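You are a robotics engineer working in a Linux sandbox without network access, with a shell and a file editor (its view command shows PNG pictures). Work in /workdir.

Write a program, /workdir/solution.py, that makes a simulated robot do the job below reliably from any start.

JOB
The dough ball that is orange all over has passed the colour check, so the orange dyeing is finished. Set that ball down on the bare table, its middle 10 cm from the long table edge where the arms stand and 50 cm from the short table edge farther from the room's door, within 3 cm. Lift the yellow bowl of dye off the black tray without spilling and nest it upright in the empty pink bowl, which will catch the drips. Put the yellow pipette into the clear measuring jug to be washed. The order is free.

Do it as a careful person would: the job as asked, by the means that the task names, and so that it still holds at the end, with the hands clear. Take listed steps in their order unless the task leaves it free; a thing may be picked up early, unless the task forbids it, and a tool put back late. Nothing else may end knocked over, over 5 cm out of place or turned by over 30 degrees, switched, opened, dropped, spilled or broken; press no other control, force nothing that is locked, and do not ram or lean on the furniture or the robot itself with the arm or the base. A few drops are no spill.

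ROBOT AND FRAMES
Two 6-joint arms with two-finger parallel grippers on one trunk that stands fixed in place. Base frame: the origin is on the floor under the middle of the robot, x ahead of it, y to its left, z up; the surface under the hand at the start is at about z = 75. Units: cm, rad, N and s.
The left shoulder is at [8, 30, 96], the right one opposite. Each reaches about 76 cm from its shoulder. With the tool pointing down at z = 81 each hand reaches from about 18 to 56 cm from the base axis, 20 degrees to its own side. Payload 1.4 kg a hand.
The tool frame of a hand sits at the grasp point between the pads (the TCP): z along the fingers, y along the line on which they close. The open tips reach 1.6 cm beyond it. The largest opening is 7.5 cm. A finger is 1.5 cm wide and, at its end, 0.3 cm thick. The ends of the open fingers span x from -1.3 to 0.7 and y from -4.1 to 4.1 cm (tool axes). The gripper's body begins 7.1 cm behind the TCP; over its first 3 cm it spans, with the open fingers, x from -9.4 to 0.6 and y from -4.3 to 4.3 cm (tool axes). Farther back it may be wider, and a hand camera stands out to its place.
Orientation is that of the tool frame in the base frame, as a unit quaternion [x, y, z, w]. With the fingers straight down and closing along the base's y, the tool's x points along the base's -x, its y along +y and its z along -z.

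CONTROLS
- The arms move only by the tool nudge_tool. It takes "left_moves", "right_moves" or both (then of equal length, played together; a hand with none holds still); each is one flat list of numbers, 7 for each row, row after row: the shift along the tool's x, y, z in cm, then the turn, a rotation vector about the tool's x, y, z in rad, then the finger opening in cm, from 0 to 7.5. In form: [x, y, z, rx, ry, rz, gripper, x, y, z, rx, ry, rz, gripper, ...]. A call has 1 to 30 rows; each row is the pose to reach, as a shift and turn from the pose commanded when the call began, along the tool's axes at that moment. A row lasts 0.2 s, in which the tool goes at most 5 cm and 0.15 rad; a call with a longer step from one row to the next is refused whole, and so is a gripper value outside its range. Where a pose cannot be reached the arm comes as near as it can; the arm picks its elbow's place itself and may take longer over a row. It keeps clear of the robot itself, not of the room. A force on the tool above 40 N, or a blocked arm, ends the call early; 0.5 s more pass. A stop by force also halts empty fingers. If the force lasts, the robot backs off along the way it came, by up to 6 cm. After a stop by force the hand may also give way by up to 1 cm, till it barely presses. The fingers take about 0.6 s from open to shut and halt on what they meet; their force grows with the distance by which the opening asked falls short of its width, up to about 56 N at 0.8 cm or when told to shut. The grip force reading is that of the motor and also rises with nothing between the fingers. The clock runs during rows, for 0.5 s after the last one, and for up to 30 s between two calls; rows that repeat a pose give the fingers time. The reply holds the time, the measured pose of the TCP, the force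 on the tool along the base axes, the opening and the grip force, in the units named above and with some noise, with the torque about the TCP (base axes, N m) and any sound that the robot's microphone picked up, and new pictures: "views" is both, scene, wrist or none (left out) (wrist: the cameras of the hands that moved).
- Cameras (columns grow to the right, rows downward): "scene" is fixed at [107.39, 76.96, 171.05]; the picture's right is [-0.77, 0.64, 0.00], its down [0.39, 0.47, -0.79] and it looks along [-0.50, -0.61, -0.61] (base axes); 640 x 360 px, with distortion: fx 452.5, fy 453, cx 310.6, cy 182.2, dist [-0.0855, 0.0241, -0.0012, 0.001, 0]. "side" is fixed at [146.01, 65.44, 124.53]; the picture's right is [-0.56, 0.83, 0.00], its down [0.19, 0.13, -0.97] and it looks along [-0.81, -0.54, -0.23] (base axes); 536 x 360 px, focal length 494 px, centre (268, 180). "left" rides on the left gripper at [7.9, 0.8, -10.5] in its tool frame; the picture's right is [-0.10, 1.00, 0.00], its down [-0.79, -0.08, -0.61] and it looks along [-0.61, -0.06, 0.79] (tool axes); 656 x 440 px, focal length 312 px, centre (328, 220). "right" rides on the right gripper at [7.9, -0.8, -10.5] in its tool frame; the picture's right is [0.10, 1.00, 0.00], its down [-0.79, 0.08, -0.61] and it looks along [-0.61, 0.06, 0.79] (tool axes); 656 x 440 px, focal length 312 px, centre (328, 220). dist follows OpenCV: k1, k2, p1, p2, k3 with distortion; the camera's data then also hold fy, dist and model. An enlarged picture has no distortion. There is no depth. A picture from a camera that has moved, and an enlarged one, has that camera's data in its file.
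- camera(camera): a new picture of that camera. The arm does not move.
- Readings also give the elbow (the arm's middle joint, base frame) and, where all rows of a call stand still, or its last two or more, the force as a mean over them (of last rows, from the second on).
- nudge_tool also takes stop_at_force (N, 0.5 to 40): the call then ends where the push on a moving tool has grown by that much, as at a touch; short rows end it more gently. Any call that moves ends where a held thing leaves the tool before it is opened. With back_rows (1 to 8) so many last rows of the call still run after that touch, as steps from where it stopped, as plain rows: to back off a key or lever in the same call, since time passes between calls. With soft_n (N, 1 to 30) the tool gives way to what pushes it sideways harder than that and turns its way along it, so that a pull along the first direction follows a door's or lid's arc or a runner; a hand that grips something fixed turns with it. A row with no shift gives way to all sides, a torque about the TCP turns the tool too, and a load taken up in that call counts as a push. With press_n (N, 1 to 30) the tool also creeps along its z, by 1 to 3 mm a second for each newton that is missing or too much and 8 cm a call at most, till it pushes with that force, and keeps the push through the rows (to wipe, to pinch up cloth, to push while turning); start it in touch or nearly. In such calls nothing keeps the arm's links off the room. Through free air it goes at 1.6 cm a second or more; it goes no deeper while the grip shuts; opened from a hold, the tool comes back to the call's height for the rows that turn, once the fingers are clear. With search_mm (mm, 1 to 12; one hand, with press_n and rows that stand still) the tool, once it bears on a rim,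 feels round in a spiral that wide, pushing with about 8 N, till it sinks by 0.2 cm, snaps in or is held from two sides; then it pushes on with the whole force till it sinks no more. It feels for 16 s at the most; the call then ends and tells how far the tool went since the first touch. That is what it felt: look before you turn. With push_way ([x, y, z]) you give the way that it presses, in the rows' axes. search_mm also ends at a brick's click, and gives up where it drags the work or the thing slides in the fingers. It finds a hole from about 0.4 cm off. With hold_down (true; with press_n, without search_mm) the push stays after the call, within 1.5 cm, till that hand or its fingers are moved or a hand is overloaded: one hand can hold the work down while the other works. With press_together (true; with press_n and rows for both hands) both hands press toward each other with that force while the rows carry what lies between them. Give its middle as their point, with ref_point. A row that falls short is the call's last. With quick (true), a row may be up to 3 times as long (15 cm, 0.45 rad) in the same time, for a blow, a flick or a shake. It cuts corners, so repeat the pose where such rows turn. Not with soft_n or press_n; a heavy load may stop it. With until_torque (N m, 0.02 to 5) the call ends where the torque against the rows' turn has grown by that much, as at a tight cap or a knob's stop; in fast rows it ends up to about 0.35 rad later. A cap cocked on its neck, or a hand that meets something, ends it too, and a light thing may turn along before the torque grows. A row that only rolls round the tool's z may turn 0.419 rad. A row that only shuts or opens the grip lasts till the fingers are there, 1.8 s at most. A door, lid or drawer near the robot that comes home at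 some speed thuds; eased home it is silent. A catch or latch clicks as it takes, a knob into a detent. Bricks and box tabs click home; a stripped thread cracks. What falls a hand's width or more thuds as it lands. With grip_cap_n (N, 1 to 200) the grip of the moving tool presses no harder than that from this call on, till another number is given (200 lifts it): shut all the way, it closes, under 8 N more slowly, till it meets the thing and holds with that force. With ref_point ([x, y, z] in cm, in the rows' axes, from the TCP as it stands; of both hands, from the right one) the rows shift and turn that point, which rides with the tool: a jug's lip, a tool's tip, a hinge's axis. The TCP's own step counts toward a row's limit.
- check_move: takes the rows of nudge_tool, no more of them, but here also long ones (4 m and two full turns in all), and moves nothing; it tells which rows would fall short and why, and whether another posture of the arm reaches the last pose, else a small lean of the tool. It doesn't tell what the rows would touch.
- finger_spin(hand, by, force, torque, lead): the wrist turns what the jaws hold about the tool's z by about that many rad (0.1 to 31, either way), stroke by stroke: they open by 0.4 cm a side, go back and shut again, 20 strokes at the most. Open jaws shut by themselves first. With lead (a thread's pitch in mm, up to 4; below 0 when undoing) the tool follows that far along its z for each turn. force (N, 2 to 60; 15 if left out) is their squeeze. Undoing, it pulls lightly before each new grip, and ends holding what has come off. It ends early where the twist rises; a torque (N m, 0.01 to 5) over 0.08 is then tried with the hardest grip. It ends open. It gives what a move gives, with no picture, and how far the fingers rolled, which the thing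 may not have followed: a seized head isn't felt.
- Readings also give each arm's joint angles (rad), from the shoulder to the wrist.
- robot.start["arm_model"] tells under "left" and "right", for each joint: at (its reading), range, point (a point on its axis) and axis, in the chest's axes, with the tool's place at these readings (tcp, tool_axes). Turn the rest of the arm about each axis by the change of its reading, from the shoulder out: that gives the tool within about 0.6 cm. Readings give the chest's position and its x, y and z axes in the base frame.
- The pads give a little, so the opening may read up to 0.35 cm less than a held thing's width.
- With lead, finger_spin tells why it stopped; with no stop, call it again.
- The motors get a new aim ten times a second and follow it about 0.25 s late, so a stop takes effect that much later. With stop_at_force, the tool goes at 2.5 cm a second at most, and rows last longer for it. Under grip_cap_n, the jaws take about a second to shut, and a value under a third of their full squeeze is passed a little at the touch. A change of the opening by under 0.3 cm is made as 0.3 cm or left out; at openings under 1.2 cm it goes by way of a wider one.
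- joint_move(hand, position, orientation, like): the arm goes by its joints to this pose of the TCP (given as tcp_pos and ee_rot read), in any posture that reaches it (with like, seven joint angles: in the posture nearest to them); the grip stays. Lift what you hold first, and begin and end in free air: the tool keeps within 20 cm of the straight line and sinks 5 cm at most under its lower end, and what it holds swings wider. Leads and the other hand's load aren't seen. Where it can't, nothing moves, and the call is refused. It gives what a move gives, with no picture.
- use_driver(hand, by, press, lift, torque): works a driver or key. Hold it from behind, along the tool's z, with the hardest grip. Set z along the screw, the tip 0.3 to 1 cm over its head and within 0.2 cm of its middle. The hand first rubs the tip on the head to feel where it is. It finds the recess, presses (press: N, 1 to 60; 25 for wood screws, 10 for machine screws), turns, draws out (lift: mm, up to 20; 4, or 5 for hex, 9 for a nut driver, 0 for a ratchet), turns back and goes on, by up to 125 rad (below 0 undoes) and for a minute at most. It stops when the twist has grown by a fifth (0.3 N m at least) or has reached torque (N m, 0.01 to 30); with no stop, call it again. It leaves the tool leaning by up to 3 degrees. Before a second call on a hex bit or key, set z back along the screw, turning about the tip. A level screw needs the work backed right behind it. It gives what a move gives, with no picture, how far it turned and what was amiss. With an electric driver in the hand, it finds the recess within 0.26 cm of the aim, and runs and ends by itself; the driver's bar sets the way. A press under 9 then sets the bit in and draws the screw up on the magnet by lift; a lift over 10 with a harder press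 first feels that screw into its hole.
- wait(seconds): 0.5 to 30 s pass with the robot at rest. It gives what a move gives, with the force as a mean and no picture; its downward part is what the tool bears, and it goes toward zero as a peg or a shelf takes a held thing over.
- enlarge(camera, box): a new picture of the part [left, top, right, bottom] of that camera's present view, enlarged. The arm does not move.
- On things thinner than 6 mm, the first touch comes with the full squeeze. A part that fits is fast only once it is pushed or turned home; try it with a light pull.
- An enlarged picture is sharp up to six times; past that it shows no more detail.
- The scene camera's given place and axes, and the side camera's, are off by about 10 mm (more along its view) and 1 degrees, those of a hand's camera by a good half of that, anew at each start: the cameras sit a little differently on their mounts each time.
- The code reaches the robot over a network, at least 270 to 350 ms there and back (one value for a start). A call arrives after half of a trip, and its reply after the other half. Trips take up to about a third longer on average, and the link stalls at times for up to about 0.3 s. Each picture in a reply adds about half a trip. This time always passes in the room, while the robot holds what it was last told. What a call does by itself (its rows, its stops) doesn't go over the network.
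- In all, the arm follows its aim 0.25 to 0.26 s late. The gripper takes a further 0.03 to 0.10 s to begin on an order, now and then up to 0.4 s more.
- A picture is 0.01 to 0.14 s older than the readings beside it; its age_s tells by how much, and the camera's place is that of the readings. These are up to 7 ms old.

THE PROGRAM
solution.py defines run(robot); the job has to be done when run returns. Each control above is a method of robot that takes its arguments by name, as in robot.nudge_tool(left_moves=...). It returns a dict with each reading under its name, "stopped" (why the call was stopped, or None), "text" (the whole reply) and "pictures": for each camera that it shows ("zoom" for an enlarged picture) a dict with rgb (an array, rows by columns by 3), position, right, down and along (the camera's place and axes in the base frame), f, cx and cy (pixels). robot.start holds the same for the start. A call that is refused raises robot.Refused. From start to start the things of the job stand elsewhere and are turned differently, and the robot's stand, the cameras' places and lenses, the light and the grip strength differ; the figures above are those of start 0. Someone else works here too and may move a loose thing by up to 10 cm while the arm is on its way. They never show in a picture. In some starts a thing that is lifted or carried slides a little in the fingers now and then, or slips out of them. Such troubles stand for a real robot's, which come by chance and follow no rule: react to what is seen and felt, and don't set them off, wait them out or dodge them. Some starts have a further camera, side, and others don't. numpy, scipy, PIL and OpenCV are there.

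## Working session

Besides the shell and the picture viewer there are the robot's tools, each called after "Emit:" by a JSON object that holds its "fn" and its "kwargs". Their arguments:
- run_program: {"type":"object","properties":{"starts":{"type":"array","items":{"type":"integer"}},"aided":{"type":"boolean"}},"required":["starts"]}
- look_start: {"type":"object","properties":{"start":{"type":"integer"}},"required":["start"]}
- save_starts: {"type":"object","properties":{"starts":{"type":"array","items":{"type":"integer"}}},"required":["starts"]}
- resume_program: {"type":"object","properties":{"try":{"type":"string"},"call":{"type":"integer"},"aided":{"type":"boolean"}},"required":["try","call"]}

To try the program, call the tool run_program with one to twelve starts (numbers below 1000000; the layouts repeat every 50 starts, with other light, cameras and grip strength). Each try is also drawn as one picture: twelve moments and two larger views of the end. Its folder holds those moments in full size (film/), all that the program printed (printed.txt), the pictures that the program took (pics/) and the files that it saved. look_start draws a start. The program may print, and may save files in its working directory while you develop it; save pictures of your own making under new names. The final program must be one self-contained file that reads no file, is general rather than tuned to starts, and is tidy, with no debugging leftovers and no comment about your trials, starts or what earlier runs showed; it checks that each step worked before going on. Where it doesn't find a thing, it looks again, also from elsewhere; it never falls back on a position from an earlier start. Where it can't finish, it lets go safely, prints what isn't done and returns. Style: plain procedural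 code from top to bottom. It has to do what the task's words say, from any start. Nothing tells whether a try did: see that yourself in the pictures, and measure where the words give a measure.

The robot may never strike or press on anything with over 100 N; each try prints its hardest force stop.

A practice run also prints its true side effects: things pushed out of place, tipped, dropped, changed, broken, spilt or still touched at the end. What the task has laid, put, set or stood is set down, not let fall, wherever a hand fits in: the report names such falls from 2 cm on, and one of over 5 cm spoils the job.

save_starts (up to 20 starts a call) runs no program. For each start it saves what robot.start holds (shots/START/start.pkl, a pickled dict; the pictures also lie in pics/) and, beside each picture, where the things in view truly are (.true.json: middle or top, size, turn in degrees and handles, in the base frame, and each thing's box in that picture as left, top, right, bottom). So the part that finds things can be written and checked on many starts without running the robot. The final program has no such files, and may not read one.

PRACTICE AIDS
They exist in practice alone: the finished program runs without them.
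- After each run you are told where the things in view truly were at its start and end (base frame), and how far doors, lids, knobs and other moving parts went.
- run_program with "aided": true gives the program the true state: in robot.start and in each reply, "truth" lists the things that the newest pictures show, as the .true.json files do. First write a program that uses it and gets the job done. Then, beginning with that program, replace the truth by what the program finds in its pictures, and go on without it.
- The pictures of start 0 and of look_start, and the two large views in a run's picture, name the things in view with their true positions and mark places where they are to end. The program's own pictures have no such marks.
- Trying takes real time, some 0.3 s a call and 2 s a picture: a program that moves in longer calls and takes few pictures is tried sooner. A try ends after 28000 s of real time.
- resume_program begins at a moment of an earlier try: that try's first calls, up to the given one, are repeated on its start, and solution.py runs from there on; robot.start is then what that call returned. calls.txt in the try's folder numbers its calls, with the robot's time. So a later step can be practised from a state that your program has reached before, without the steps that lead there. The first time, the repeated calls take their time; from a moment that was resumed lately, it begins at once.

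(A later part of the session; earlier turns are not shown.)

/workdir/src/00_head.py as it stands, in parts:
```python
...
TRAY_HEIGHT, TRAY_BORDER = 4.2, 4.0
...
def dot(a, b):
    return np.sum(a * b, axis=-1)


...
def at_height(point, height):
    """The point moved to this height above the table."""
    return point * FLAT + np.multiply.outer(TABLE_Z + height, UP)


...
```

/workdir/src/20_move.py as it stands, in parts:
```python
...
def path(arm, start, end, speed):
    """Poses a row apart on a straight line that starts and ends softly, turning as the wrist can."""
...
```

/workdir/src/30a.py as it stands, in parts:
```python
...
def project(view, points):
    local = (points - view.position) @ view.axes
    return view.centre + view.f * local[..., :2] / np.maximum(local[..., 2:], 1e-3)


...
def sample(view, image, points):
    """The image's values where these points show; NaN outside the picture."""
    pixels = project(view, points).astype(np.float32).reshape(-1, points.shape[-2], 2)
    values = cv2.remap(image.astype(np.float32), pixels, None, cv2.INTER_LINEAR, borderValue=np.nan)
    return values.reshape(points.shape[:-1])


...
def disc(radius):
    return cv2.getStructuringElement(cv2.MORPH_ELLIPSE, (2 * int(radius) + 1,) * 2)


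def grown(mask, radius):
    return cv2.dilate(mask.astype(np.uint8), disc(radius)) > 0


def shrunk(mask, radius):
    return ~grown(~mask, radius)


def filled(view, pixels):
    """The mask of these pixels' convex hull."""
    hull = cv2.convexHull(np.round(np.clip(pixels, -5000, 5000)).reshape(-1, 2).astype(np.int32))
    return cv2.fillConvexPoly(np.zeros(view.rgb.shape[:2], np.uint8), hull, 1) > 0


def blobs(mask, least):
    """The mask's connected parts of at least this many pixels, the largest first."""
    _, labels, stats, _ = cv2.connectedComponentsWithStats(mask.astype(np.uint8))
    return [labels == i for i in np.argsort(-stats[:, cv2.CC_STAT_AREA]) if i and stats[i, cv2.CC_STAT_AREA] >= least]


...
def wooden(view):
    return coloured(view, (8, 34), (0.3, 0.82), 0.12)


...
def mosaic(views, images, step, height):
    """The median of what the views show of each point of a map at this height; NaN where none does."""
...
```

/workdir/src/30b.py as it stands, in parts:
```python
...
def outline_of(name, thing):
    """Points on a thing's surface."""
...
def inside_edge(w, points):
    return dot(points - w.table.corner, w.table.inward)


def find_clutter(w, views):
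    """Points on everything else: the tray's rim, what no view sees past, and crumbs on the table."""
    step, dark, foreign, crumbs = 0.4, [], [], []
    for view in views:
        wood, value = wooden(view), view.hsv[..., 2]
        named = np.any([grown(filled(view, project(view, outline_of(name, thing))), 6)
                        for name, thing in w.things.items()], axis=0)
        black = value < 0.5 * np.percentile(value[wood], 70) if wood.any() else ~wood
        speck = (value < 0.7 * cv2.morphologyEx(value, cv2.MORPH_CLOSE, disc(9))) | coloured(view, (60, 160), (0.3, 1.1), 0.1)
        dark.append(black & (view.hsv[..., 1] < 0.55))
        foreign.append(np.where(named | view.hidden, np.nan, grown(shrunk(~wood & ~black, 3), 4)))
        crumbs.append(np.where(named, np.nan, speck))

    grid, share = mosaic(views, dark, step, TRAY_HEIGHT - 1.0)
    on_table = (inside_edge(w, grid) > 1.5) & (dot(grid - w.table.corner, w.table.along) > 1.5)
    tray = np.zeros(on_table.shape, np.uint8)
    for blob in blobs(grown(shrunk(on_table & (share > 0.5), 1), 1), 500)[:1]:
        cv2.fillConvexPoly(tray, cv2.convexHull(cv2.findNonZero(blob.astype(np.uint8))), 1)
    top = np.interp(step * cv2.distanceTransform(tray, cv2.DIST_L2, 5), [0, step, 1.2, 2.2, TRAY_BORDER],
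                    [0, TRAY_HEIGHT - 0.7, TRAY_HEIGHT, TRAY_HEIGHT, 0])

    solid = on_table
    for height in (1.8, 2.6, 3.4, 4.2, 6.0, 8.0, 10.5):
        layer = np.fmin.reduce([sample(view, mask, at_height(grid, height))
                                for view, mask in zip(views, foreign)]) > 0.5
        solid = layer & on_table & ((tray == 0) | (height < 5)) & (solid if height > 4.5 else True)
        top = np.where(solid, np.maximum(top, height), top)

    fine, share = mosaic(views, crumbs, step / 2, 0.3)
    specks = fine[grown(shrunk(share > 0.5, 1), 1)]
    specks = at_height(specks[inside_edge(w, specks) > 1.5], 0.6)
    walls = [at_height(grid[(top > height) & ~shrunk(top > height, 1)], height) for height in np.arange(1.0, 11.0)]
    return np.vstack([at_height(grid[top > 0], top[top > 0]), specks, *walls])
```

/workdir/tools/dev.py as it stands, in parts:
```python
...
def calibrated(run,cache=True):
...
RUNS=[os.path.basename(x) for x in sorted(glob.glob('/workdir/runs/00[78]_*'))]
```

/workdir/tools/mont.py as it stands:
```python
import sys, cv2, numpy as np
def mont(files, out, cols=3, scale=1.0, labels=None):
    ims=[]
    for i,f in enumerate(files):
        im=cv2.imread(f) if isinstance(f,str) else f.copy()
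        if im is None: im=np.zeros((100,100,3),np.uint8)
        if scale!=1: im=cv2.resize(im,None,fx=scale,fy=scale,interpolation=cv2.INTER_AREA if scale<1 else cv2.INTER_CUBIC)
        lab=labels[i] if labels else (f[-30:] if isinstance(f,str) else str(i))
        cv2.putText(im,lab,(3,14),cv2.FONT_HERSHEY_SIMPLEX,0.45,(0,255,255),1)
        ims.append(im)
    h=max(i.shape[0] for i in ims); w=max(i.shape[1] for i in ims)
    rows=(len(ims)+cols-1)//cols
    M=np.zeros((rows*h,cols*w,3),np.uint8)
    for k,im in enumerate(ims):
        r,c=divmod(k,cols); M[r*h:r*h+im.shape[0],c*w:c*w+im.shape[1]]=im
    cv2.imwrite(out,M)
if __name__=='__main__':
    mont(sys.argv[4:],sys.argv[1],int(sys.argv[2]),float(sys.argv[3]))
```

```bash
cd /workdir && ls runs/008_start2 2>/dev/null | head -20; d=$(ls -d runs/008*| head -1); echo $d; cut -c1-210 $d/log.txt | head -150
```

```text
cal.pkl
cal2.pkl
calls.txt
film
film.png
log.pkl
log.txt
pics
printed.txt
solution.py
truepose.pkl
runs/008_start11
      TRUE all-orange dough ball [58.  15.  77.7] 90.0  
      TRUE yellow [61.  4. 78.] 90.0  
      TRUE pink [39.8 23.8 77.7] 169.0  
      TRUE yellow pipette [38.9 -7.9 75.5] 100.0 2 
      TRUE measuring jug [ 60.5 -25.   82.2] 0.0  
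1 2.7 l survey>rise>move>move 10 [39.74 29.85 97.62] D44.2 tilt0 roll0 F [ 0  1 -2] gap 7.5 0.0  
         miss [-0.01 -0.01  0.07] 0.1 sag [ 0.   0.1 -0.2  0.2  0.   0. ]
2 5.5 r survey>rise>move>move 10 [ 39.58 -29.97  97.57] D44.2 tilt1 roll-0 F [ 2  0 -1] gap 7.5 0.0  
         miss [-0.03 -0.02  0.14] 0.2 sag [ 0.   0.2 -0.4  0.4  0.   0. ]
3 7.9 l survey>move>move 8 [32.59 34.69 99.97] D38.4 tilt8 roll0 F [ 4 -1  2] gap 7.5 0.1  
         miss [ 0.    0.   -0.03] 0.6 sag [ 0.2 -0.1  0.1 -0.1 -0.3 -0.1]
4 None camera left survey>see
5 12.1 l survey>move>move 15 [ 33.6   13.9  101.88] D42.9 tilt9 roll-0 F [-1  1  0] gap 7.5 0.1  
         miss [-0.11 -0.1  -0.12] 0.8 sag [ 0.2  0.2 -0.1  0.2  0.   0. ]
6 None camera left survey>see
7 15.5 l survey>move>move 11 [ 46.84  13.7  100.06] D49.0 tilt15 roll-0 F [-6  2 -2] gap 7.5 0.1  
         miss [0.04 0.18 0.06] 0.4 sag [-0.   0.2 -0.3  0.4 -0.   0.2]
8 None camera left survey>see
9 19.5 l survey>move>move 14 [ 47.83  33.81 100.  ] D47.3 tilt15 roll0 F [-6 -2 -2] gap 7.5 0.1  
         miss [-0.01  0.15  0.  ] 0.7 sag [ 0.   0.1 -0.1  0.3 -0.  -0.1]
10 None camera left survey>see
11 23.3 l survey>park>travel 13 [30.38 38.89 99.04] D36.4 tilt10 roll0 F [4 1 2] gap 7.5 0.0  
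12 27.1 r survey>move>move 15 [ 28.92 -46.05  99.94] D38.4 tilt10 roll0 F [ 3 -2  0] gap 7.5 0.0  
         miss [-0.02  0.01 -0.06] 0.3 sag [ 0.  -0.1  0.   0.  -0.1  0. ]
13 None camera right survey>see
14 30.9 r survey>move>move 13 [ 32.93 -29.88 101.78] D39.9 tilt7 roll0 F [-2 -1 -2] gap 7.5 0.0  
         miss [-0.07  0.12 -0.22] 0.7 sag [ 0.   0.1  0.2  0.  -0.1 -0. ]
15 None camera right survey>see
16 34.7 r survey>move>move 13 [ 32.3  -11.79 102.08] D42.9 tilt10 roll-0 F [-3 -2 -3] gap 7.5 0.0  
         miss [ 0.09 -0.14  0.08] 0.4 sag [ 0.1  0.3 -0.1  0.4  0.1  0.1]
17 None camera right survey>see
18 38.1 r survey>move>move 11 [ 45.76 -11.25 100.12] D49.0 tilt15 roll0 F [-6 -2 -2] gap 7.5 0.1  
         miss [-0.12  0.15  0.12] 0.5 sag [ 0.1  0.1  0.   0.3 -0.3  0. ]
19 None camera right survey>see
20 42.6 r survey>move>move 16 [ 47.8  -33.83  99.93] D47.4 tilt15 roll-0 F [-6  2 -3] gap 7.5 0.0  
         miss [-0.04 -0.17 -0.07] 0.6 sag [0.1 0.1 0.1 0.4 0.1 0.3]
21 None camera right survey>see
22 46.4 r survey>park>travel 13 [ 30.65 -38.89  99.12] D36.6 tilt11 roll0 F [ 2 -1  2] gap 7.5 0.1  
   PLAN plan_insertion 0.2s {'score': np.float64(1.33)}
   PLAN plan_washing 0.2s {'arm': 'right', 'tcp': array([ 39.59, -11.8 ,  76.88])}
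23 53.3 r do_pipette>wash_pipette>take_pipette>close_in>travel 30 [ 37.95 -17.13  88.42] D34.0 tilt28 roll70 F [-2  0  1] gap 7.5 0.0  
24 56.9 r do_pipette>wash_pipette>take_pipette>close_in>travel 14 [ 39.79 -11.8   85.88] D35.4 tilt35 roll88 F [-4  0  1] gap 7.5 0.1  
25 None camera right do_pipette>wash_pipette>take_pipette>close_in>see
26 60.5 r do_pipette>wash_pipette>take_pipette>close_in>travel 12 [ 39.08 -11.8   80.18] D34.4 tilt35 roll88 F [-2  0  2] gap 2.98 0.0  
27 None camera right do_pipette>wash_pipette>take_pipette>close_in>see
28 63.1 r do_pipette>wash_pipette>take_pipette>settle>move>move 7 [ 39.6  -11.77  78.1 ] D34.3 tilt35 roll88 F [-1  0  2] gap 2.98 0.0  
         miss [0.01 0.03 0.02] 0.2 sag [-0.   0.2  0.2 -0.1  0.1  0.1]
29 65.9 r do_pipette>wash_pipette>take_pipette>move>move 10 [ 39.88 -11.71  76.44] D34.6 tilt35 roll88 F [-2  0  3] gap 2.98 0.2  
         miss [0.29 0.09 0.16] 0.6 sag [-0.   0.2  0.2 -0.1  0.1  0.1]
30 67.1 r do_pipette>wash_pipette>take_pipette>relax 2 [ 39.88 -11.72  76.46] D34.6 tilt35 roll88 F [1 0 0] gap 2.98 0.1  
31 70.9 r do_pipette>wash_pipette>take_pipette>set_fingers 7 [ 39.83 -11.71  76.54] D34.5 tilt35 roll88 F [0 0 0] gap 0.65 38.2  
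      TRUE yellow pipette [39.6 -7.6 75.6] 97.0 7 [14.8, 1.0, 1.3]
32 73.5 r do_pipette>wash_pipette>take_pipette>rise>move>move 9 [ 39.9  -11.74  80.68] D34.8 tilt35 roll88 F [ 0 -1 -2] gap 0.65 37.9  
      TRUE yellow pipette [39.6 -7.7 79.7] 97.0 7 [14.8, 1.0, 1.3]
         miss [ 0.07 -0.03  0.14] 0.2 sag [-0.   0.1 -0.1  0.2  0.1  0.1]
33 None camera right do_pipette>wash_pipette>take_pipette>see
34 80.7 r do_pipette>wash_pipette>look_at>travel 30 [ 44.26 -24.04  94.07] D42.9 tilt11 roll13 F [-1  0 -2] gap 0.65 38.2  
      TRUE yellow pipette [ 42.3 -23.   90.4] 162.0 43 [14.8, 1.0, 1.3]
35 83.7 r do_pipette>wash_pipette>look_at>travel 11 [ 45.04 -26.27  96.1 ] D43.9 tilt12 roll0 F [ 0  0 -1] gap 0.65 38.5  
      TRUE yellow pipette [ 43.1 -26.   92.2] -180.0 47 [14.8, 1.0, 1.3]
36 None camera right do_pipette>wash_pipette>look_at>see
   PLAN plan_insertion 0.2s {'score': np.float64(1.33)}
37 88.9 r do_pipette>wash_pipette>travel 19 [ 59.69 -24.97 103.28] D48.9 tilt40 roll-0 F [-6 -1 -2] gap 0.65 38.0  
      TRUE yellow pipette [ 59.7 -24.7  99.4] 175.0 75 [14.8, 1.0, 1.3]
38 90.5 r do_pipette>wash_pipette>settle>move>move 4 [ 59.71 -24.92 103.28] D48.9 tilt40 roll0 F [3 1 1] gap 0.65 37.1  
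         miss [ 0.11  0.02 -0.05] 0.2 sag [-0.1  0.1 -0.2  0.2  0.1  0.1]
39 None camera right do_pipette>wash_pipette>see
40 97.3 r do_pipette>wash_pipette>move>move 28 [ 59.49 -24.93  86.77] D43.4 tilt35 roll-0 F [-2  0  2] gap 0.65 38.6  
      TRUE yellow pipette [ 59.2 -24.7  82.8] 177.0 70 [14.8, 1.0, 1.3]
         miss [-0.09  0.02  0.02] 0.3 sag [-0.1 -0.   0.2  0.   0.1  0.1]
41 99.3 r do_pipette>wash_pipette>let_go>set_fingers 5 [ 59.44 -24.95  86.63] D43.4 tilt35 roll-0 F [-3  0  2] gap 2.35 0.1  
      TRUE yellow pipette [ 60.5 -24.2  81.9] -174.0 59 [14.8, 1.0, 1.3]
42 104.9 r do_pipette>wash_pipette>move>move 24 [ 59.63 -24.84 103.42] D49.0 tilt40 roll0 F [-7 -1 -3] gap 2.35 0.0  
         miss [0.03 0.1  0.09] 0.4 sag [-0.1  0.1 -0.2  0.2 -0.1 -0. ]
43 108.1 r do_pipette>wash_pipette>look_at>travel 12 [ 44.91 -26.4   95.97] D43.8 tilt12 roll-0 F [5 0 2] gap 7.5 0.0  
44 None camera right do_pipette>wash_pipette>look_at>see
   PLAN plan_ball 0.1s {'arm': 'left', 'tcp': array([57.64, 15.18, 77.85]), 'score': np.float64(-0.37), 'place': array([42.  ,  0.  , 77.37]), 'turn': np.float64(30.0)}
45 112.2 r do_ball>move_ball>close_in>make_way>park>travel 14 [ 30.29 -38.86  99.02] D36.4 tilt10 roll0 F [2 0 1] gap 7.5 0.1  
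46 117.5 l do_ball>move_ball>close_in>travel 23 [55.89 15.88 86.48] D46.0 tilt25 roll10 F [-6  2  0] gap 7.5 0.1  
47 None camera left do_ball>move_ball>close_in>see
48 120.6 l do_ball>move_ball>close_in>travel 9 [56.73 15.64 82.2 ] D45.8 tilt25 roll10 F [-2  0  1] gap 7.5 0.1  
49 None camera left do_ball>move_ball>close_in>see
50 124.2 l do_ball>move_ball>settle>move>move 12 [57.78 15.21 77.96] D45.9 tilt25 roll10 F [-6  2  0] gap 7.5 0.1  
         miss [0.14 0.03 0.11] 0.4 sag [ 0.1  0.  -0.   0.2 -0.   0.1]
51 128.2 l do_ball>move_ball>set_fingers 8 [58.15 15.07 78.04] D46.0 tilt26 roll10 F [-2  1  0] gap 5.17 3.0  
      TRUE all-orange dough ball [58.1 15.3 77.7] 92.0  [5.4, 5.1, 4.8]
52 130.7 l do_ball>move_ball>rise>move>move 9 [57.76 15.17 80.17] D46.5 tilt25 roll10 F [ 0  0 -3] gap 5.17 3.5  
      TRUE all-orange dough ball [57.6 15.4 79.7] 92.0 1 [5.4, 5.1, 4.8]
         miss [-0.39  0.1  -0.87] 1.3 sag [ 0.1  0.6 -0.1  0.5 -0.   0.1]
53 None camera left do_ball>move_ball>see
54 138.7 l do_ball>move_ball>travel 30 [42.82  0.99 84.99] D42.2 tilt25 roll-40 F [-1  1  0] gap 3.3 0.0 stopped in row 30 (left hand): the held thing left the tool; the commanded pose is now the measured one [
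      TRUE all-orange dough ball [41.1 -3.  77.5] 157.0 98 [5.4, 5.1, 4.8]
55 None camera left do_ball>move_ball>see
      TRUE all-orange dough ball [40.  -3.2 77.4] 164.0 114 [5.4, 5.1, 4.8]
56 141.3 l do_ball>move_ball>let_go>set_fingers 5 [42.83  0.99 84.99] D42.2 tilt25 roll-40 F [ 0  0 -1] gap 7.5 0.1  
      TRUE all-orange dough ball [39.4 -3.7 77.4] 167.0 129 [5.4, 5.1, 4.8]
57 144.5 l do_ball>move_ball>rise>move>move 12 [42.98  0.96 92.23] D44.9 tilt25 roll-40 F [ 1  0 -2] gap 7.5 0.0  
         miss [ 0.15 -0.03  0.24] 0.5 sag [ 0.1  0.5 -0.1  0.4 -0.   0.1]
58 None camera left do_ball>move_ball>see
59 151.7 l do_ball>look_at>make_way>park>travel 30 [30.75 38.1  98.83] D36.3 tilt10 roll-1 F [-4 -2 -3] gap 7.5 0.1  
60 153.5 l do_ball>look_at>make_way>park>travel 5 [30.49 38.98 99.06] D36.5 tilt10 roll0 F [-2 -2 -1] gap 7.5 0.0  
61 158.1 r do_ball>look_at>travel 19 [ 28.77 -12.24  95.74] D35.6 tilt12 roll0 F [-2 -3 -1] gap 7.5 0.0  
62 None camera right do_ball>look_at>see
   PLAN plan_ball 0.1s {'arm': 'right', 'tcp': array([39.1 , -3.94, 77.58]), 'score': np.float64(1.7), 'place': array([ 45.  , -27.  ,  77.37]), 'turn': np.float64(-30.0)}
63 161.8 r do_ball>move_ball>close_in>travel 12 [37.94 -4.79 86.47] D37.4 tilt20 roll-0 F [-3 -3  1] gap 7.5 0.1  
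64 None camera right do_ball>move_ball>close_in>see
65 164.8 r do_ball>move_ball>close_in>travel 9 [38.55 -4.53 81.95] D36.5 tilt20 roll0 F [-1  1  2] gap 7.5 0.1  
66 None camera right do_ball>move_ball>close_in>see
67 168.4 r do_ball>move_ball>settle>move>move 12 [39.06 -4.05 77.54] D36.4 tilt20 roll0 F [-1 -1  2] gap 7.5 0.1  
         miss [-0.04 -0.11 -0.04] 0.4 sag [ 0.2  0.4  0.2 -0.4  0.2  0. ]
68 172.4 r do_ball>move_ball>set_fingers 8 [39.04 -4.07 77.4 ] D36.3 tilt20 roll-0 F [-1 -1  2] gap 5.17 2.9  
69 175.0 r do_ball>move_ball>rise>move>move 9 [38.93 -4.21 80.11] D37.1 tilt19 roll-0 F [ 0  0 -3] gap 5.17 3.3  
      TRUE all-orange dough ball [39.1 -3.7 80. ] 168.0 129 [5.4, 5.1, 4.8]
         miss [-0.11 -0.14 -0.29] 1.0 sag [ 0.2  0.9 -0.2  0.2  0.2  0. ]
70 None camera right do_ball>move_ball>see
71 182.0 r do_ball>move_ball>travel 29 [ 44.32 -27.14  80.33] D33.4 tilt20 roll-4 F [0 0 2] gap 5.17 3.2  
      TRUE all-orange dough ball [ 44.8 -27.   80.4] 138.0 131 [5.4, 5.1, 4.8]
72 None camera right do_ball>move_ball>see
73 184.4 r do_ball>move_ball>settle>move>move 6 [ 44.49 -27.16  78.56] D33.2 tilt20 roll-3 F [-1  0  1] gap 5.17 2.7  
      TRUE all-orange dough ball [ 45.  -27.1  78.7] 137.0 130 [5.4, 5.1, 4.8]
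         miss [-0.01 -0.02 -0.01] 0.6 sag [ 0.1  0.8 -0.1  0.3  0.3 -0.1]
74 187.0 r do_ball>move_ball>move>move 9 [ 44.64 -27.13  77.23] D32.8 tilt21 roll-4 F [0 0 2] gap 5.17 2.9  
      TRUE all-orange dough ball [ 45.1 -26.9  77.4] 138.0 130 [5.4, 5.1, 4.8]
         miss [0.14 0.01 0.16] 0.6 sag [ 0.1  0.8 -0.1  0.3  0.3 -0.1]
75 189.0 r do_ball>move_ball>let_go>set_fingers 5 [ 44.64 -27.15  77.22] D32.8 tilt20 roll-4 F [-2  1  2] gap 7.46 0.1  
76 192.2 r do_ball>move_ball>rise>move>move 12 [ 44.97 -27.06  84.5 ] D34.6 tilt22 roll-4 F [ 0  0 -3] gap 7.46 0.0  
         miss [0.33 0.09 0.28] 1.0 sag [ 0.1  0.5 -0.  -0.2  0.3 -0.1]
77 None camera right do_ball>move_ball>see
78 196.0 r do_ball>look_at>travel 13 [ 31.23 -27.91  96.14] D33.1 tilt13 roll-0 F [ 1 -1 -1] gap 7.46 0.0  
79 None camera right do_ball>look_at>see
80 199.2 r do_bowl>look_at>make_way>park>travel 10 [ 30.38 -38.94  98.87] D36.6 tilt9 roll0 F [-3  2 -1] gap 7.46 0.1  
81 202.4 l do_bowl>look_at>travel 12 [29.57 25.44 96.24] D32.3 tilt13 roll-0 F [2 0 1] gap 7.5 0.0  
82 None camera left do_bowl>look_at>see
   PLAN plan_bowl 0.1s {'arm': 'left', 'tcp': array([56.61,  7.72, 80.78]), 'score': np.float64(1.96), 'place': array([39.8 , 23.8 , 76.53]), 'turn': np.float64(15.0)}
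83 209.7 l do_bowl>move_bowl>close_in>travel 30 [56.04  8.2  89.84] D48.2 tilt16 roll100 F [-8  5 -1] gap 7.5 0.0  
84 211.5 l do_bowl>move_bowl>close_in>travel 5 [56.68  7.77 89.68] D48.5 tilt17 roll103 F [0 0 0] gap 7.5 0.0  
85 None camera left do_bowl>move_bowl>close_in>see
86 214.8 l do_bowl>move_bowl>close_in>travel 10 [56.51  7.81 84.37] D46.8 tilt17 roll103 F [-2  1  2] gap 3.91 0.0  
87 None camera left do_bowl>move_bowl>close_in>see
88 218.4 l do_bowl>move_bowl>settle>move>move 12 [56.74  7.57 81.09] D46.2 tilt17 roll103 F [0 0 2] gap 3.0 0.1  
         miss [ 0.13 -0.15  0.31] 0.4 sag [ 0.2 -0.1  0.4 -0.4  0.2  0.1]
89 220.0 l do_bowl>move_bowl>settle>move>move 4 [56.63  7.63 80.88] D46.2 tilt17 roll103 F [ 1 -1  1] gap 3.0 0.2  
         miss [ 0.02 -0.09  0.1 ] 0.2 sag [ 0.2 -0.1  0.3 -0.4  0.2  0.1]
90 224.0 l do_bowl>move_bowl>set_fingers 8 [56.6   7.55 80.63] D46.2 tilt17 roll103 F [-4  1  1] gap 0.48 8.1  
      TRUE yellow [60.4  3.6 78.2] 82.0 2 [11.9, 11.7, 5.5]
91 225.6 l do_bowl>move_bowl>set_fingers 4 [56.62  7.6  80.61] D46.2 tilt17 roll103 F [ 3 -1  1] gap 0.42 50.7  
92 228.2 l do_bowl>move_bowl>rise>move>move 9 [56.12  7.79 81.12] D46.5 tilt15 roll103 F [ 2  0 -4] gap 0.42 51.6  
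      TRUE yellow [59.9  3.9 78.3] 83.0 2 [11.9, 11.7, 5.5]
         miss [-0.5   0.19 -0.99] 1.7 sag [0.2 0.5 0.2 0.1 0.2 0.1]
93 None camera left do_bowl>move_bowl>see
```

```bash
cd /workdir && cat > /tmp/t_pea.py <<'EOF'
import sys; sys.path.insert(0,'/workdir/tools')
from dev import *
ims=[];labs=[]
for run in RUNS:
    w=calibrated(run); o=w.true.corner-[40,-72,75]
    g,val=mosaic(w.views,[v.hsv[...,2]/cv2.morphologyEx(v.hsv[...,2],cv2.MORPH_CLOSE,disc(9)) for v in w.views],0.1,0.3)
    R=[mosaic(w.views,[v.rgb[...,k]*v.arm.balance[k] for v in w.views],0.1,0.3)[1] for k in (2,1,0)]
    i0,j0=int((40+o[0]-28)*10),int((-10+o[1]+90)*10)
    a=np.nan_to_num(val[i0:i0+220,j0:j0+330]); b=np.nan_to_num(np.dstack(R)[i0:i0+220,j0:j0+330])
    ims+= [(b*255).clip(0,255).astype(np.uint8), cv2.cvtColor(((a-0.4)/0.6*255).clip(0,255).astype(np.uint8),cv2.COLOR_GRAY2BGR)]; labs+=[run,'']
mont(ims,'/tmp/m.png',4,1.0,labs)
EOF
python3 /tmp/t_pea.py
```

```text
(no output)
```

View /tmp/m.png

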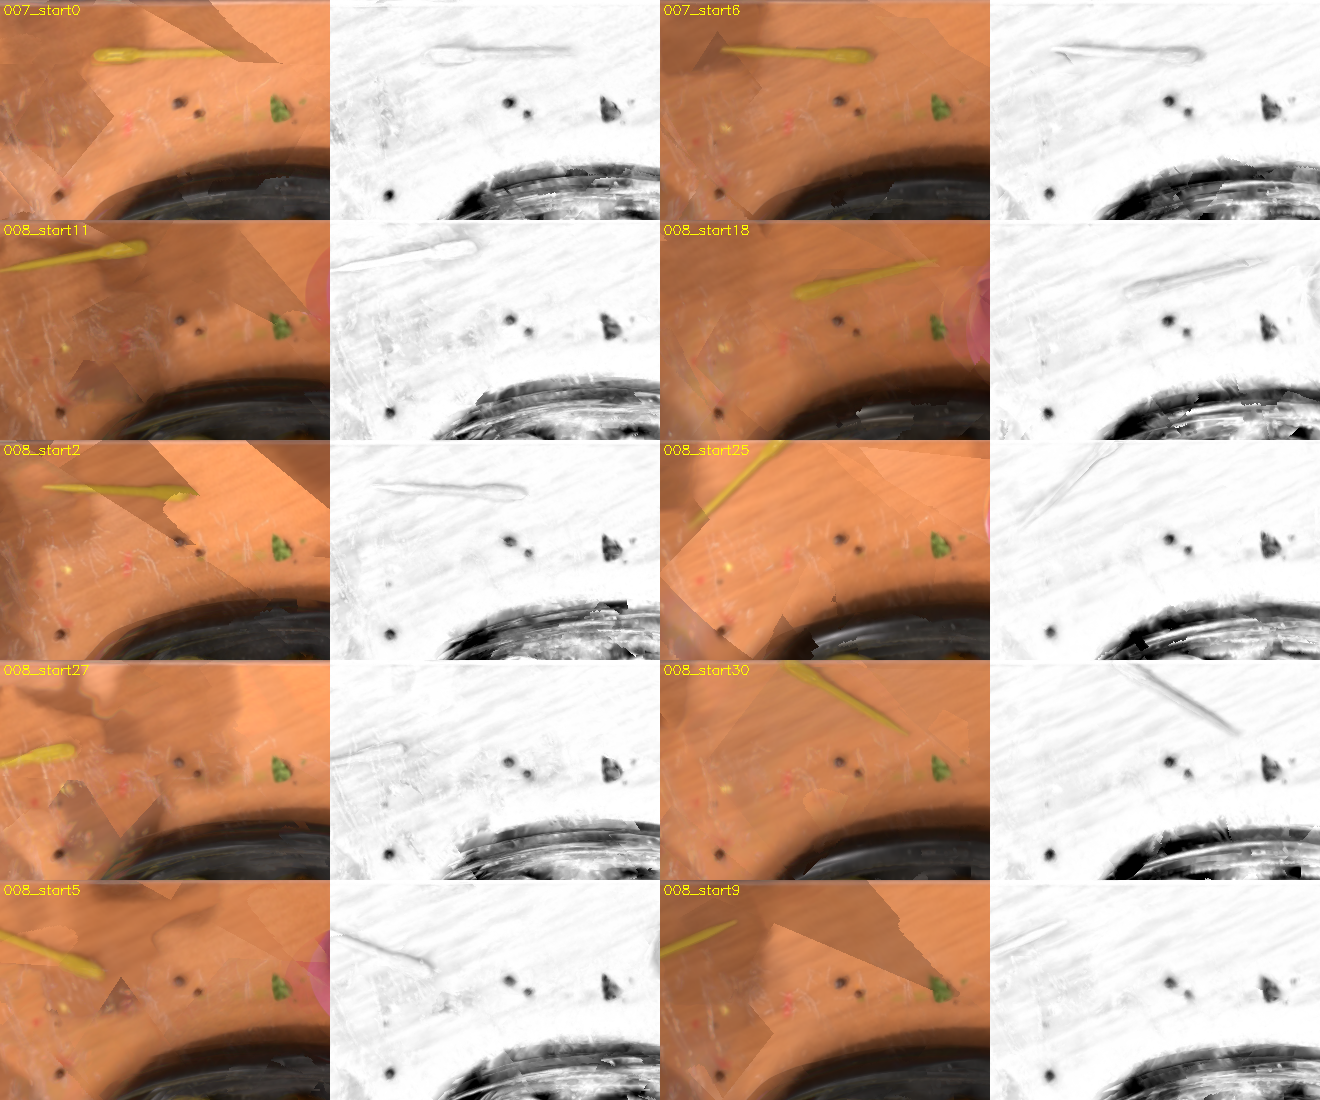

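```bash
cd /workdir && python3 - <<'EOF'
s=open('src/30b.py').read()
i=s.index('def find_clutter')
s=s[:i]+'''def find_clutter(w, views):
    """Points on everything else: the tray's rim, what no view sees past, and crumbs on the table."""
    step, dark, foreign, shade = 0.4, [], [], []
    for view in views:
        wood, value = wooden(view), view.hsv[..., 2]
        named = np.any([grown(filled(view, project(view, outline_of(name, thing))), 14 if name == "pipette" else 6)
                        for name, thing in w.things.items()], axis=0)
        black = value < 0.5 * np.percentile(value[wood], 70) if wood.any() else ~wood
        dark.append(black & (view.hsv[..., 1] < 0.55))
        foreign.append(np.where(named | view.hidden, np.nan, grown(shrunk(~wood & ~black, 3), 4)))
        shade.append(np.where(named, np.nan, value / (cv2.morphologyEx(value, cv2.MORPH_CLOSE, disc(9)) + 1e-3)))

    def on_table(points):
        return (inside_edge(w, points) > 1.5) & (dot(points - w.table.corner, w.table.along) > 1.5)

    grid, share = mosaic(views, dark, step, TRAY_HEIGHT - 1.0)
    tray = np.zeros(share.shape, np.uint8)
    for blob in blobs(grown(shrunk(on_table(grid) & (share > 0.5), 1), 1), 500)[:1]:
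        cv2.fillConvexPoly(tray, cv2.convexHull(cv2.findNonZero(blob.astype(np.uint8))), 1)
    top = np.interp(step * cv2.distanceTransform(tray, cv2.DIST_L2, 5), [0, step, 1.2, 2.2, TRAY_BORDER],
                    [0, TRAY_HEIGHT - 0.7, TRAY_HEIGHT, TRAY_HEIGHT, 0])
    for height in (1.8, 2.6, 3.4, 4.2):
        solid = np.fmin.reduce([sample(view, mask, at_height(grid, height)) for view, mask in zip(views, foreign)]) > 0.5
        top[solid & on_table(grid)] = np.maximum(top[solid & on_table(grid)], height)
    walls = [at_height(grid[(top > height) & ~shrunk(top > height, 1)], height) for height in (1.0, 2.0, 3.0, 4.0)]

    fine, light = mosaic(views, shade, step / 2, 0.3)
    bare = on_table(fine) & ~grown(cv2.resize(tray, light.shape[::-1]) > 0, 8)
    crumbs = at_height(fine[grown(bare & (light < 0.74), 1)], 0.6)
    return np.vstack([at_height(grid[top > 0], top[top > 0]), crumbs, *walls])
'''
open('src/30b.py','w').write(s)
EOF
cd tools && python3 t_find.py /tmp/m.png 2>&1 | cut -c1-200 && python3 -c "
import cv2,numpy as np
im=cv2.imread('/tmp/m.png'); h=im.shape[0]//2; cv2.imwrite('/tmp/m2.png',np.hstack([im[:h],im[h:]]))"
```

```text
007_start0 jug[ 0.2 -0.1 0. ]0.87 yel[-0.3 -0. -0. ]0.90 pin[ 0.1 -0. -0.2]0.91 bal[ 0. -0.3 -0.1]0.86 pip[ 0.3 -0.2 0. ]0.96 18883 0.5s
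   MISS pink start0/140_l 3.8000867525626347
007_start6 jug[ 0. -0. 0.]0.63 yel[-0.4 -0.1 0.1]0.76 pin[ 0.1 -0.1 -0.3]0.99 bal[-0.2 -0.2 -0.1]0.73 pip[-0.1 -0.1 0. ]0.96 14857 0.5s
008_start11 jug[ 0. -0. 0.]0.92 yel[-0.7 0.2 0.2]0.82 pin[-0. -0.2 -0.2]0.99 bal[-0.3 -0.1 -0.1]0.76 pip[-0.2 0.1 0. ]0.97 21677 0.5s
008_start18 jug[ 0. -0.1 0. ]0.84 yel[-0.5 -0.2 0.2]0.87 pin[ 0.2 -0.1 -0.1]0.97 bal[-0.2 -0.4 -0.1]0.77 pip[ 0.1 -0.2 0. ]0.95 14421 0.5s
   MISS pink start18/162_l 4.8270154263938
008_start2 jug[ 0.1 -0. 0. ]0.93 yel[-0.4 0.1 0.1]0.83 pin[ 0.1 -0.1 -0.2]0.98 bal[-0.1 -0.1 -0.1]0.87 pip[-0.1 0.1 0. ]0.96 19439 0.5s
008_start25 jug[-0.1 0.1 0. ]0.74 yel[-0.9 0.2 0. ]0.70 pin[-0. -0.2 -0.2]0.98 bal[-0.6 -0.3 -0.1]0.86 pip[-0.3 -0. 0. ]0.97 14345 0.5s
   MISS held start25/144_l
008_start27 jug[ 0. -0.1 0. ]0.90 yel[-0.3 0.1 0. ]0.74 pin[ 0.3 -0.2 -0.2]0.93 bal[-0.1 -0.2 -0.1]0.81 pip[-0.1 -0. 0. ]0.96 20638 0.5s
008_start30 jug[ 0.1 -0. 0. ]0.77 yel[-0.1 -0.2 -0. ]0.54 pin[ 0. -0. -0.1]0.99 bal[ 0. -0.1 -0.1]0.76 pip[ 0.2 -0.1 0. ]0.93 14321 0.5s
008_start5 jug[0. 0.1 0. ]0.88 yel[-0.4 0.1 -0. ]0.81 pin[ 0. -0. -0.1]0.98 bal[-0.3 -0.2 -0.1]0.79 pip[-0.1 -0.1 0. ]0.96 18685 0.5s
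   MISS pink start5/161_l 3.479519687060943
008_start9 jug[ 0.2 -0. 0. ]0.83 yel[-0.3 0.2 0.2]0.91 pin[ 0.2 0.1 -0.2]0.98 bal[ 0.1 -0.1 -0.1]0.86 pip[0.2 0.1 0. ]0.97 17722 0.5s
ball 32 med [ 0.02 -0.21  0.02  0.78  0.83] max [0.74 0.66 0.24 1.   0.94] min [0.44 0.32]
held 49 med [ 0.17 -0.15 -0.05  0.56  0.92  0.67  0.08 -0.    0.13] max [1.74 1.05 0.87 0.78 0.97 6.98 0.52 1.68 1.21] min [0.22 0.62]
pink0 6 med [ 0.23 -0.01 -0.03  0.28  0.55  0.02  0.09] max [0.34 0.42 0.24 0.44 0.88 0.65 0.2 ] min [0.22 0.26]
pink1 19 med [ 0.25 -0.05 -0.18  0.44  0.99  0.08  0.03] max [0.47 0.5  0.34 0.67 0.99 0.81 0.15] min [0.28 0.97]
yellow 20 med [ 0.07 -0.18  0.06  0.69  0.89] max [0.6  0.74 0.43 1.   0.93] min [0.39 0.77]
```

View /tmp/m2.png

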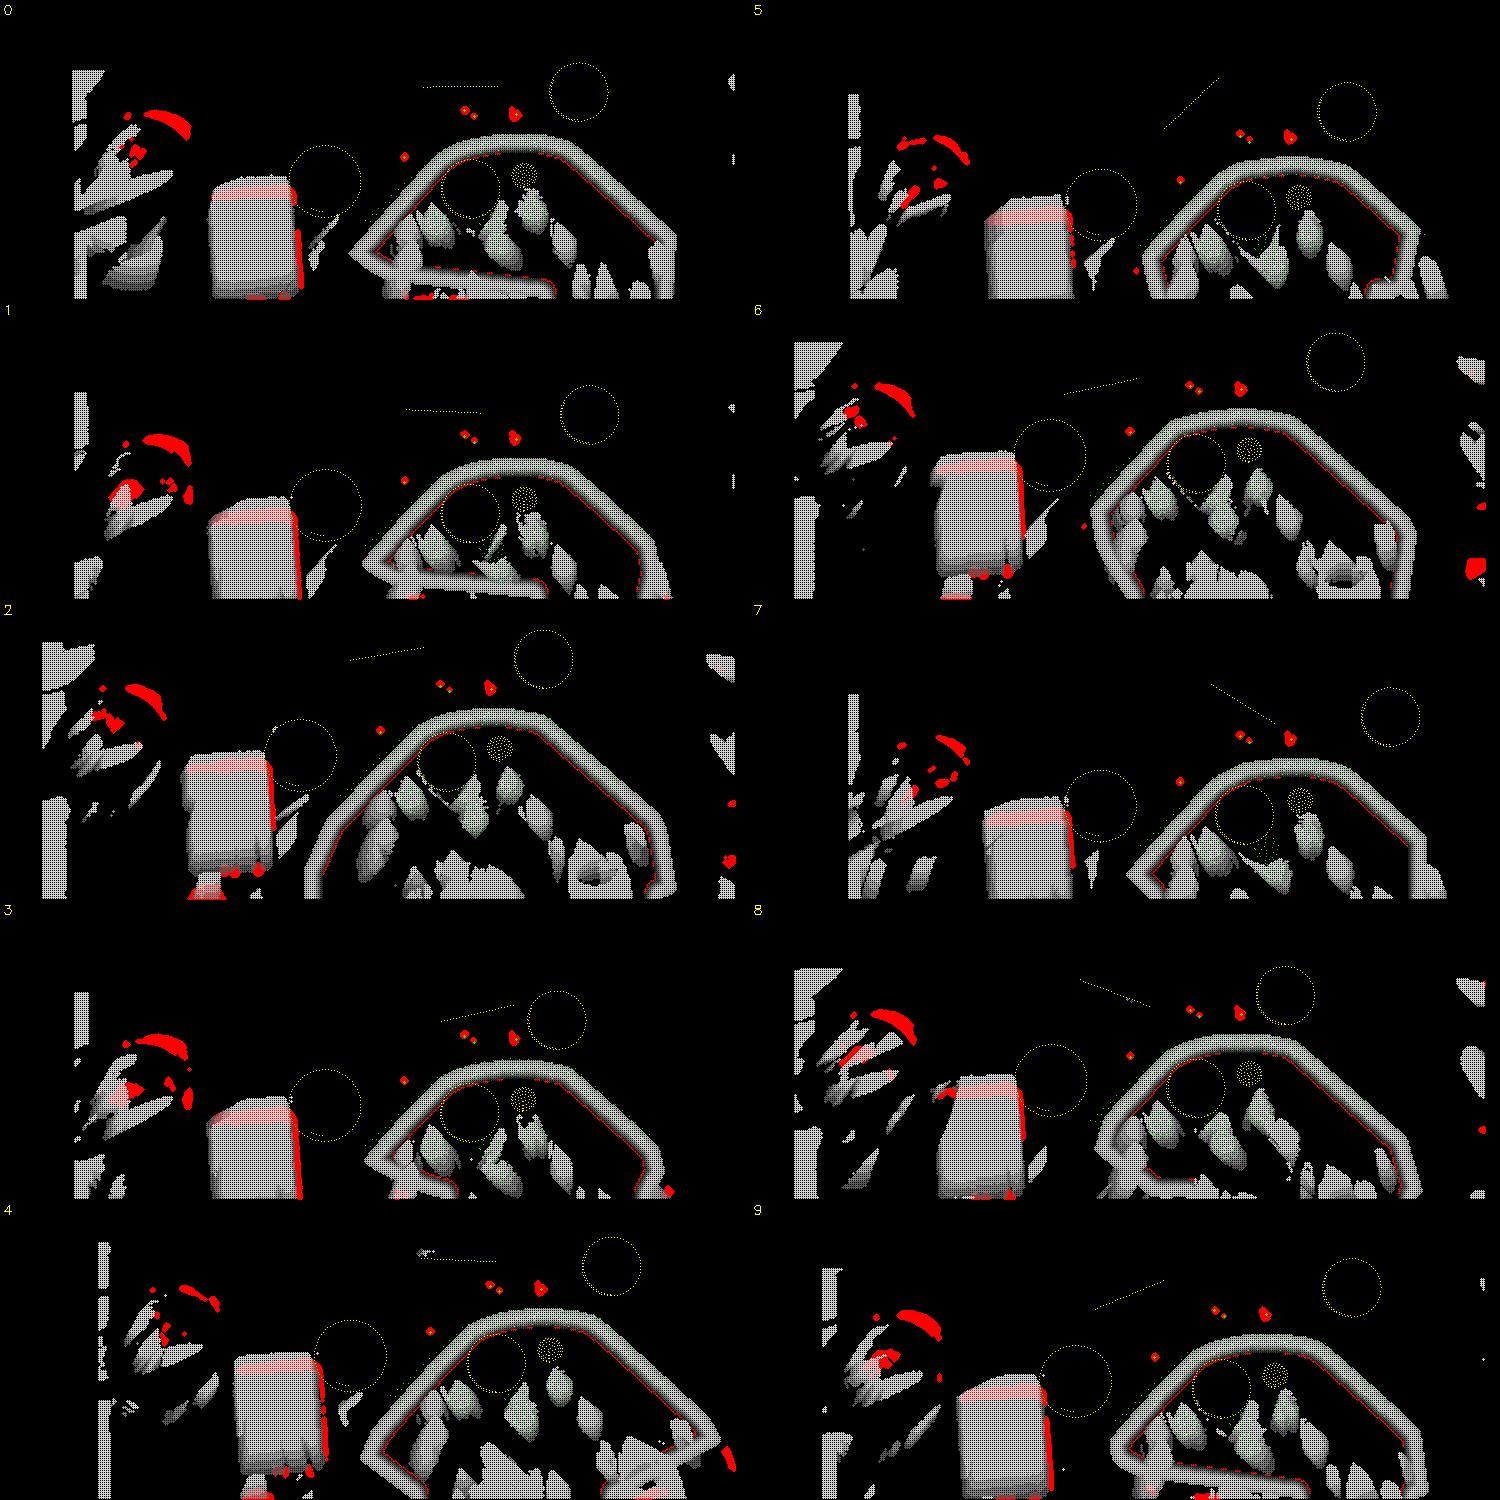

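```bash
cd /workdir && grep -rh -i "out of reach" runs/*/printed.txt runs/*/log.txt runs/*/calls.txt 2>/dev/null | cut -c1-500 | head -5; echo ---; grep -rh -i "stopped" runs/*/log.txt runs/*/printed.txt 2>/dev/null | cut -c1-600 | head -8; echo ---; grep -h -o "\[['\"].*" runs/00[5-8]*/log.txt | cut -c1-250 | sort | uniq -c | sort -rn | head; echo; grep -h "do_bowl" -A1 runs/008_start11/log.txt | tail -42 | cut -c1-190
```

```text
148.0 l 4 at [41.67 32.84 82.24] lag [1.15 0.42 1.43] [ 1.2 -3.1  0.1] D 26.1 F [0.2, 0.1, 2.2] gap 1.54 0.1  ["left hand out of reach, approached as far as the arm can: row 1 (row 1: the arm can't take that pose from this posture; short by 0.0 cm and 0.052 rad)"] ['left']
---
54 138.7 l do_ball>move_ball>travel 30 [42.82  0.99 84.99] D42.2 tilt25 roll-40 F [-1  1  0] gap 3.3 0.0 stopped in row 30 (left hand): the held thing left the tool; the commanded pose is now the measured one ['stopped in row 30 (left hand): the held thing left the tool; the commanded pose is now the measured one']
5.07 times; it has an f, cx and cy of its own ['stopped', 'text', '5.07 times; it has an f, cx and cy of its own', 'truth', 'pictures']
left hand would fall short: row 1 (row 1: joint 4 at its end (1 is at the shoulder); short by 17.5 cm and 0.0 rad; no clear posture reaches the last pose from here) ['stopped', 'text', 'left hand would fall short', 'truth', 'pictures']
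chest axes: [[1.0, 0.0, 0.0], [0.0, 1.0, 0.0], [0.0, 0.0, 1.0]] ['stopped', 'text', 'time', 'left_tcp_pos', 'left_ee_rot', 'left_force', 'left_torque', 'left_finger_gap', 'left_grasp_force', 'left_joint angles', 'left_elbow', 'right_tcp_pos', 'right_ee_rot', 'right_force', 'right_torque', 'right_finger_gap', 'right_grasp_force', 'right_joint angles', 'right_elbow', "left joints allow a turn about the tool's z of", "right joints allow a turn about the tool's z of", 'chest position', 'chest axes', 'truth', 'pictures']
---
     11 ['scene', 'left']
      9 ['left']
      6 ['right']
      3 ['scene', 'right']
      1 ['stopped in row 30 (left hand): the held thing left the tool; the commanded pose is now the measured one']
      1 ["left hand out of reach, approached as far as the arm can: row 1 (row 1: the arm can't take that pose from this posture; short by 0.0 cm and 0.052 rad)"] ['left']

87 None camera left do_bowl>move_bowl>close_in>see
88 218.4 l do_bowl>move_bowl>settle>move>move 12 [56.74  7.57 81.09] D46.2 tilt17 roll103 F [0 0 2] gap 3.0 0.1  
         miss [ 0.13 -0.15  0.31] 0.4 sag [ 0.2 -0.1  0.4 -0.4  0.2  0.1]
89 220.0 l do_bowl>move_bowl>settle>move>move 4 [56.63  7.63 80.88] D46.2 tilt17 roll103 F [ 1 -1  1] gap 3.0 0.2  
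         miss [ 0.02 -0.09  0.1 ] 0.2 sag [ 0.2 -0.1  0.3 -0.4  0.2  0.1]
90 224.0 l do_bowl>move_bowl>set_fingers 8 [56.6   7.55 80.63] D46.2 tilt17 roll103 F [-4  1  1] gap 0.48 8.1  
      TRUE yellow [60.4  3.6 78.2] 82.0 2 [11.9, 11.7, 5.5]
91 225.6 l do_bowl>move_bowl>set_fingers 4 [56.62  7.6  80.61] D46.2 tilt17 roll103 F [ 3 -1  1] gap 0.42 50.7  
92 228.2 l do_bowl>move_bowl>rise>move>move 9 [56.12  7.79 81.12] D46.5 tilt15 roll103 F [ 2  0 -4] gap 0.42 51.6  
      TRUE yellow [59.9  3.9 78.3] 83.0 2 [11.9, 11.7, 5.5]
--
93 None camera left do_bowl>move_bowl>see
94 235.4 l do_bowl>move_bowl>travel 30 [39.57 22.38 86.75] D29.1 tilt15 roll100 F [ 0 -1 -2] gap 0.42 51.0  
      TRUE yellow [44.  19.  84.2] 94.0 2 [11.9, 11.7, 5.5]
95 239.1 l do_bowl>move_bowl>travel 14 [34.21 26.78 87.65] D24.2 tilt15 roll102 F [ 3 -1 -2] gap 0.42 50.9  
      TRUE yellow [38.9 23.7 85.2] 98.0 2 [11.9, 11.7, 5.5]
96 None camera left do_bowl>move_bowl>see
97 241.2 l do_bowl>move_bowl>settle>move>move 5 [34.79 26.93 87.2 ] D24.1 tilt16 roll102 F [ 0 -1  0] gap 0.42 51.0  
      TRUE yellow [39.5 23.9 84.8] 98.0 1 [11.9, 11.7, 5.5]
--
98 242.8 l do_bowl>move_bowl>settle>move>move 4 [34.94 26.9  87.6 ] D24.1 tilt17 roll103 F [ 2 -1 -3] gap 0.42 51.3  
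      TRUE yellow [39.6 23.8 85.2] 98.0 1 [11.9, 11.7, 5.5]
--
99 None camera left do_bowl>move_bowl>see
100 246.4 l do_bowl>move_bowl>settle>move>move 12 [35.04 26.93 84.07] D22.4 tilt17 roll103 F [-1  0  0] gap 0.42 50.9  
      TRUE yellow [39.8 23.9 81.7] 98.0 1 [11.9, 11.7, 5.5]
--
101 None camera left do_bowl>move_bowl>see
102 250.3 l do_bowl>move_bowl>move>move 13 [35.43 26.75 81.99] D21.3 tilt18 roll102 F [-1  1  4] gap 0.42 51.1  
      TRUE yellow [40.3 23.8 79.8] 98.0 2 [11.9, 11.7, 5.5]
--
103 None camera left do_bowl>move_bowl>see
104 253.1 l do_bowl>move_bowl>let_go>set_fingers 5 [35.7  26.73 82.13] D21.3 tilt18 roll102 F [ 0 -1  1] gap 2.02 0.1  
105 256.1 l do_bowl>move_bowl>move>move 11 [36.02 26.82 85.94] D22.3 tilt21 roll103 F [ 0 -1 -2] gap 2.04 0.1  
      TRUE yellow [40.6 23.5 79.6] 97.0  [11.9, 11.7, 5.5]
--
106 258.9 l do_bowl>move_bowl>rise>move>move 10 [36.3  26.86 91.18] D25.4 tilt22 roll103 F [-1 -1 -2] gap 2.04 0.1  
         miss [0.28 0.04 0.24] 0.9 sag [ 0.1 -0.2 -0.   0.2  0.2 -0.1]
107 265.7 l do_bowl>look_at>travel 30 [29.68 25.89 96.11] D32.4 tilt12 roll0 F [ 3 -1 -1] gap 2.04 0.1  
108 267.1 l do_bowl>look_at>travel 3 [29.68 25.9  96.15] D32.4 tilt12 roll0 F [ 0  0 -2] gap 2.04 0.0  
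109 None camera left do_bowl>look_at>see
110 270.7 l park>travel 12 [30.61 38.82 98.67] D36.6 tilt9 roll-0 F [-2 -2 -1] gap 2.04 0.0  
```

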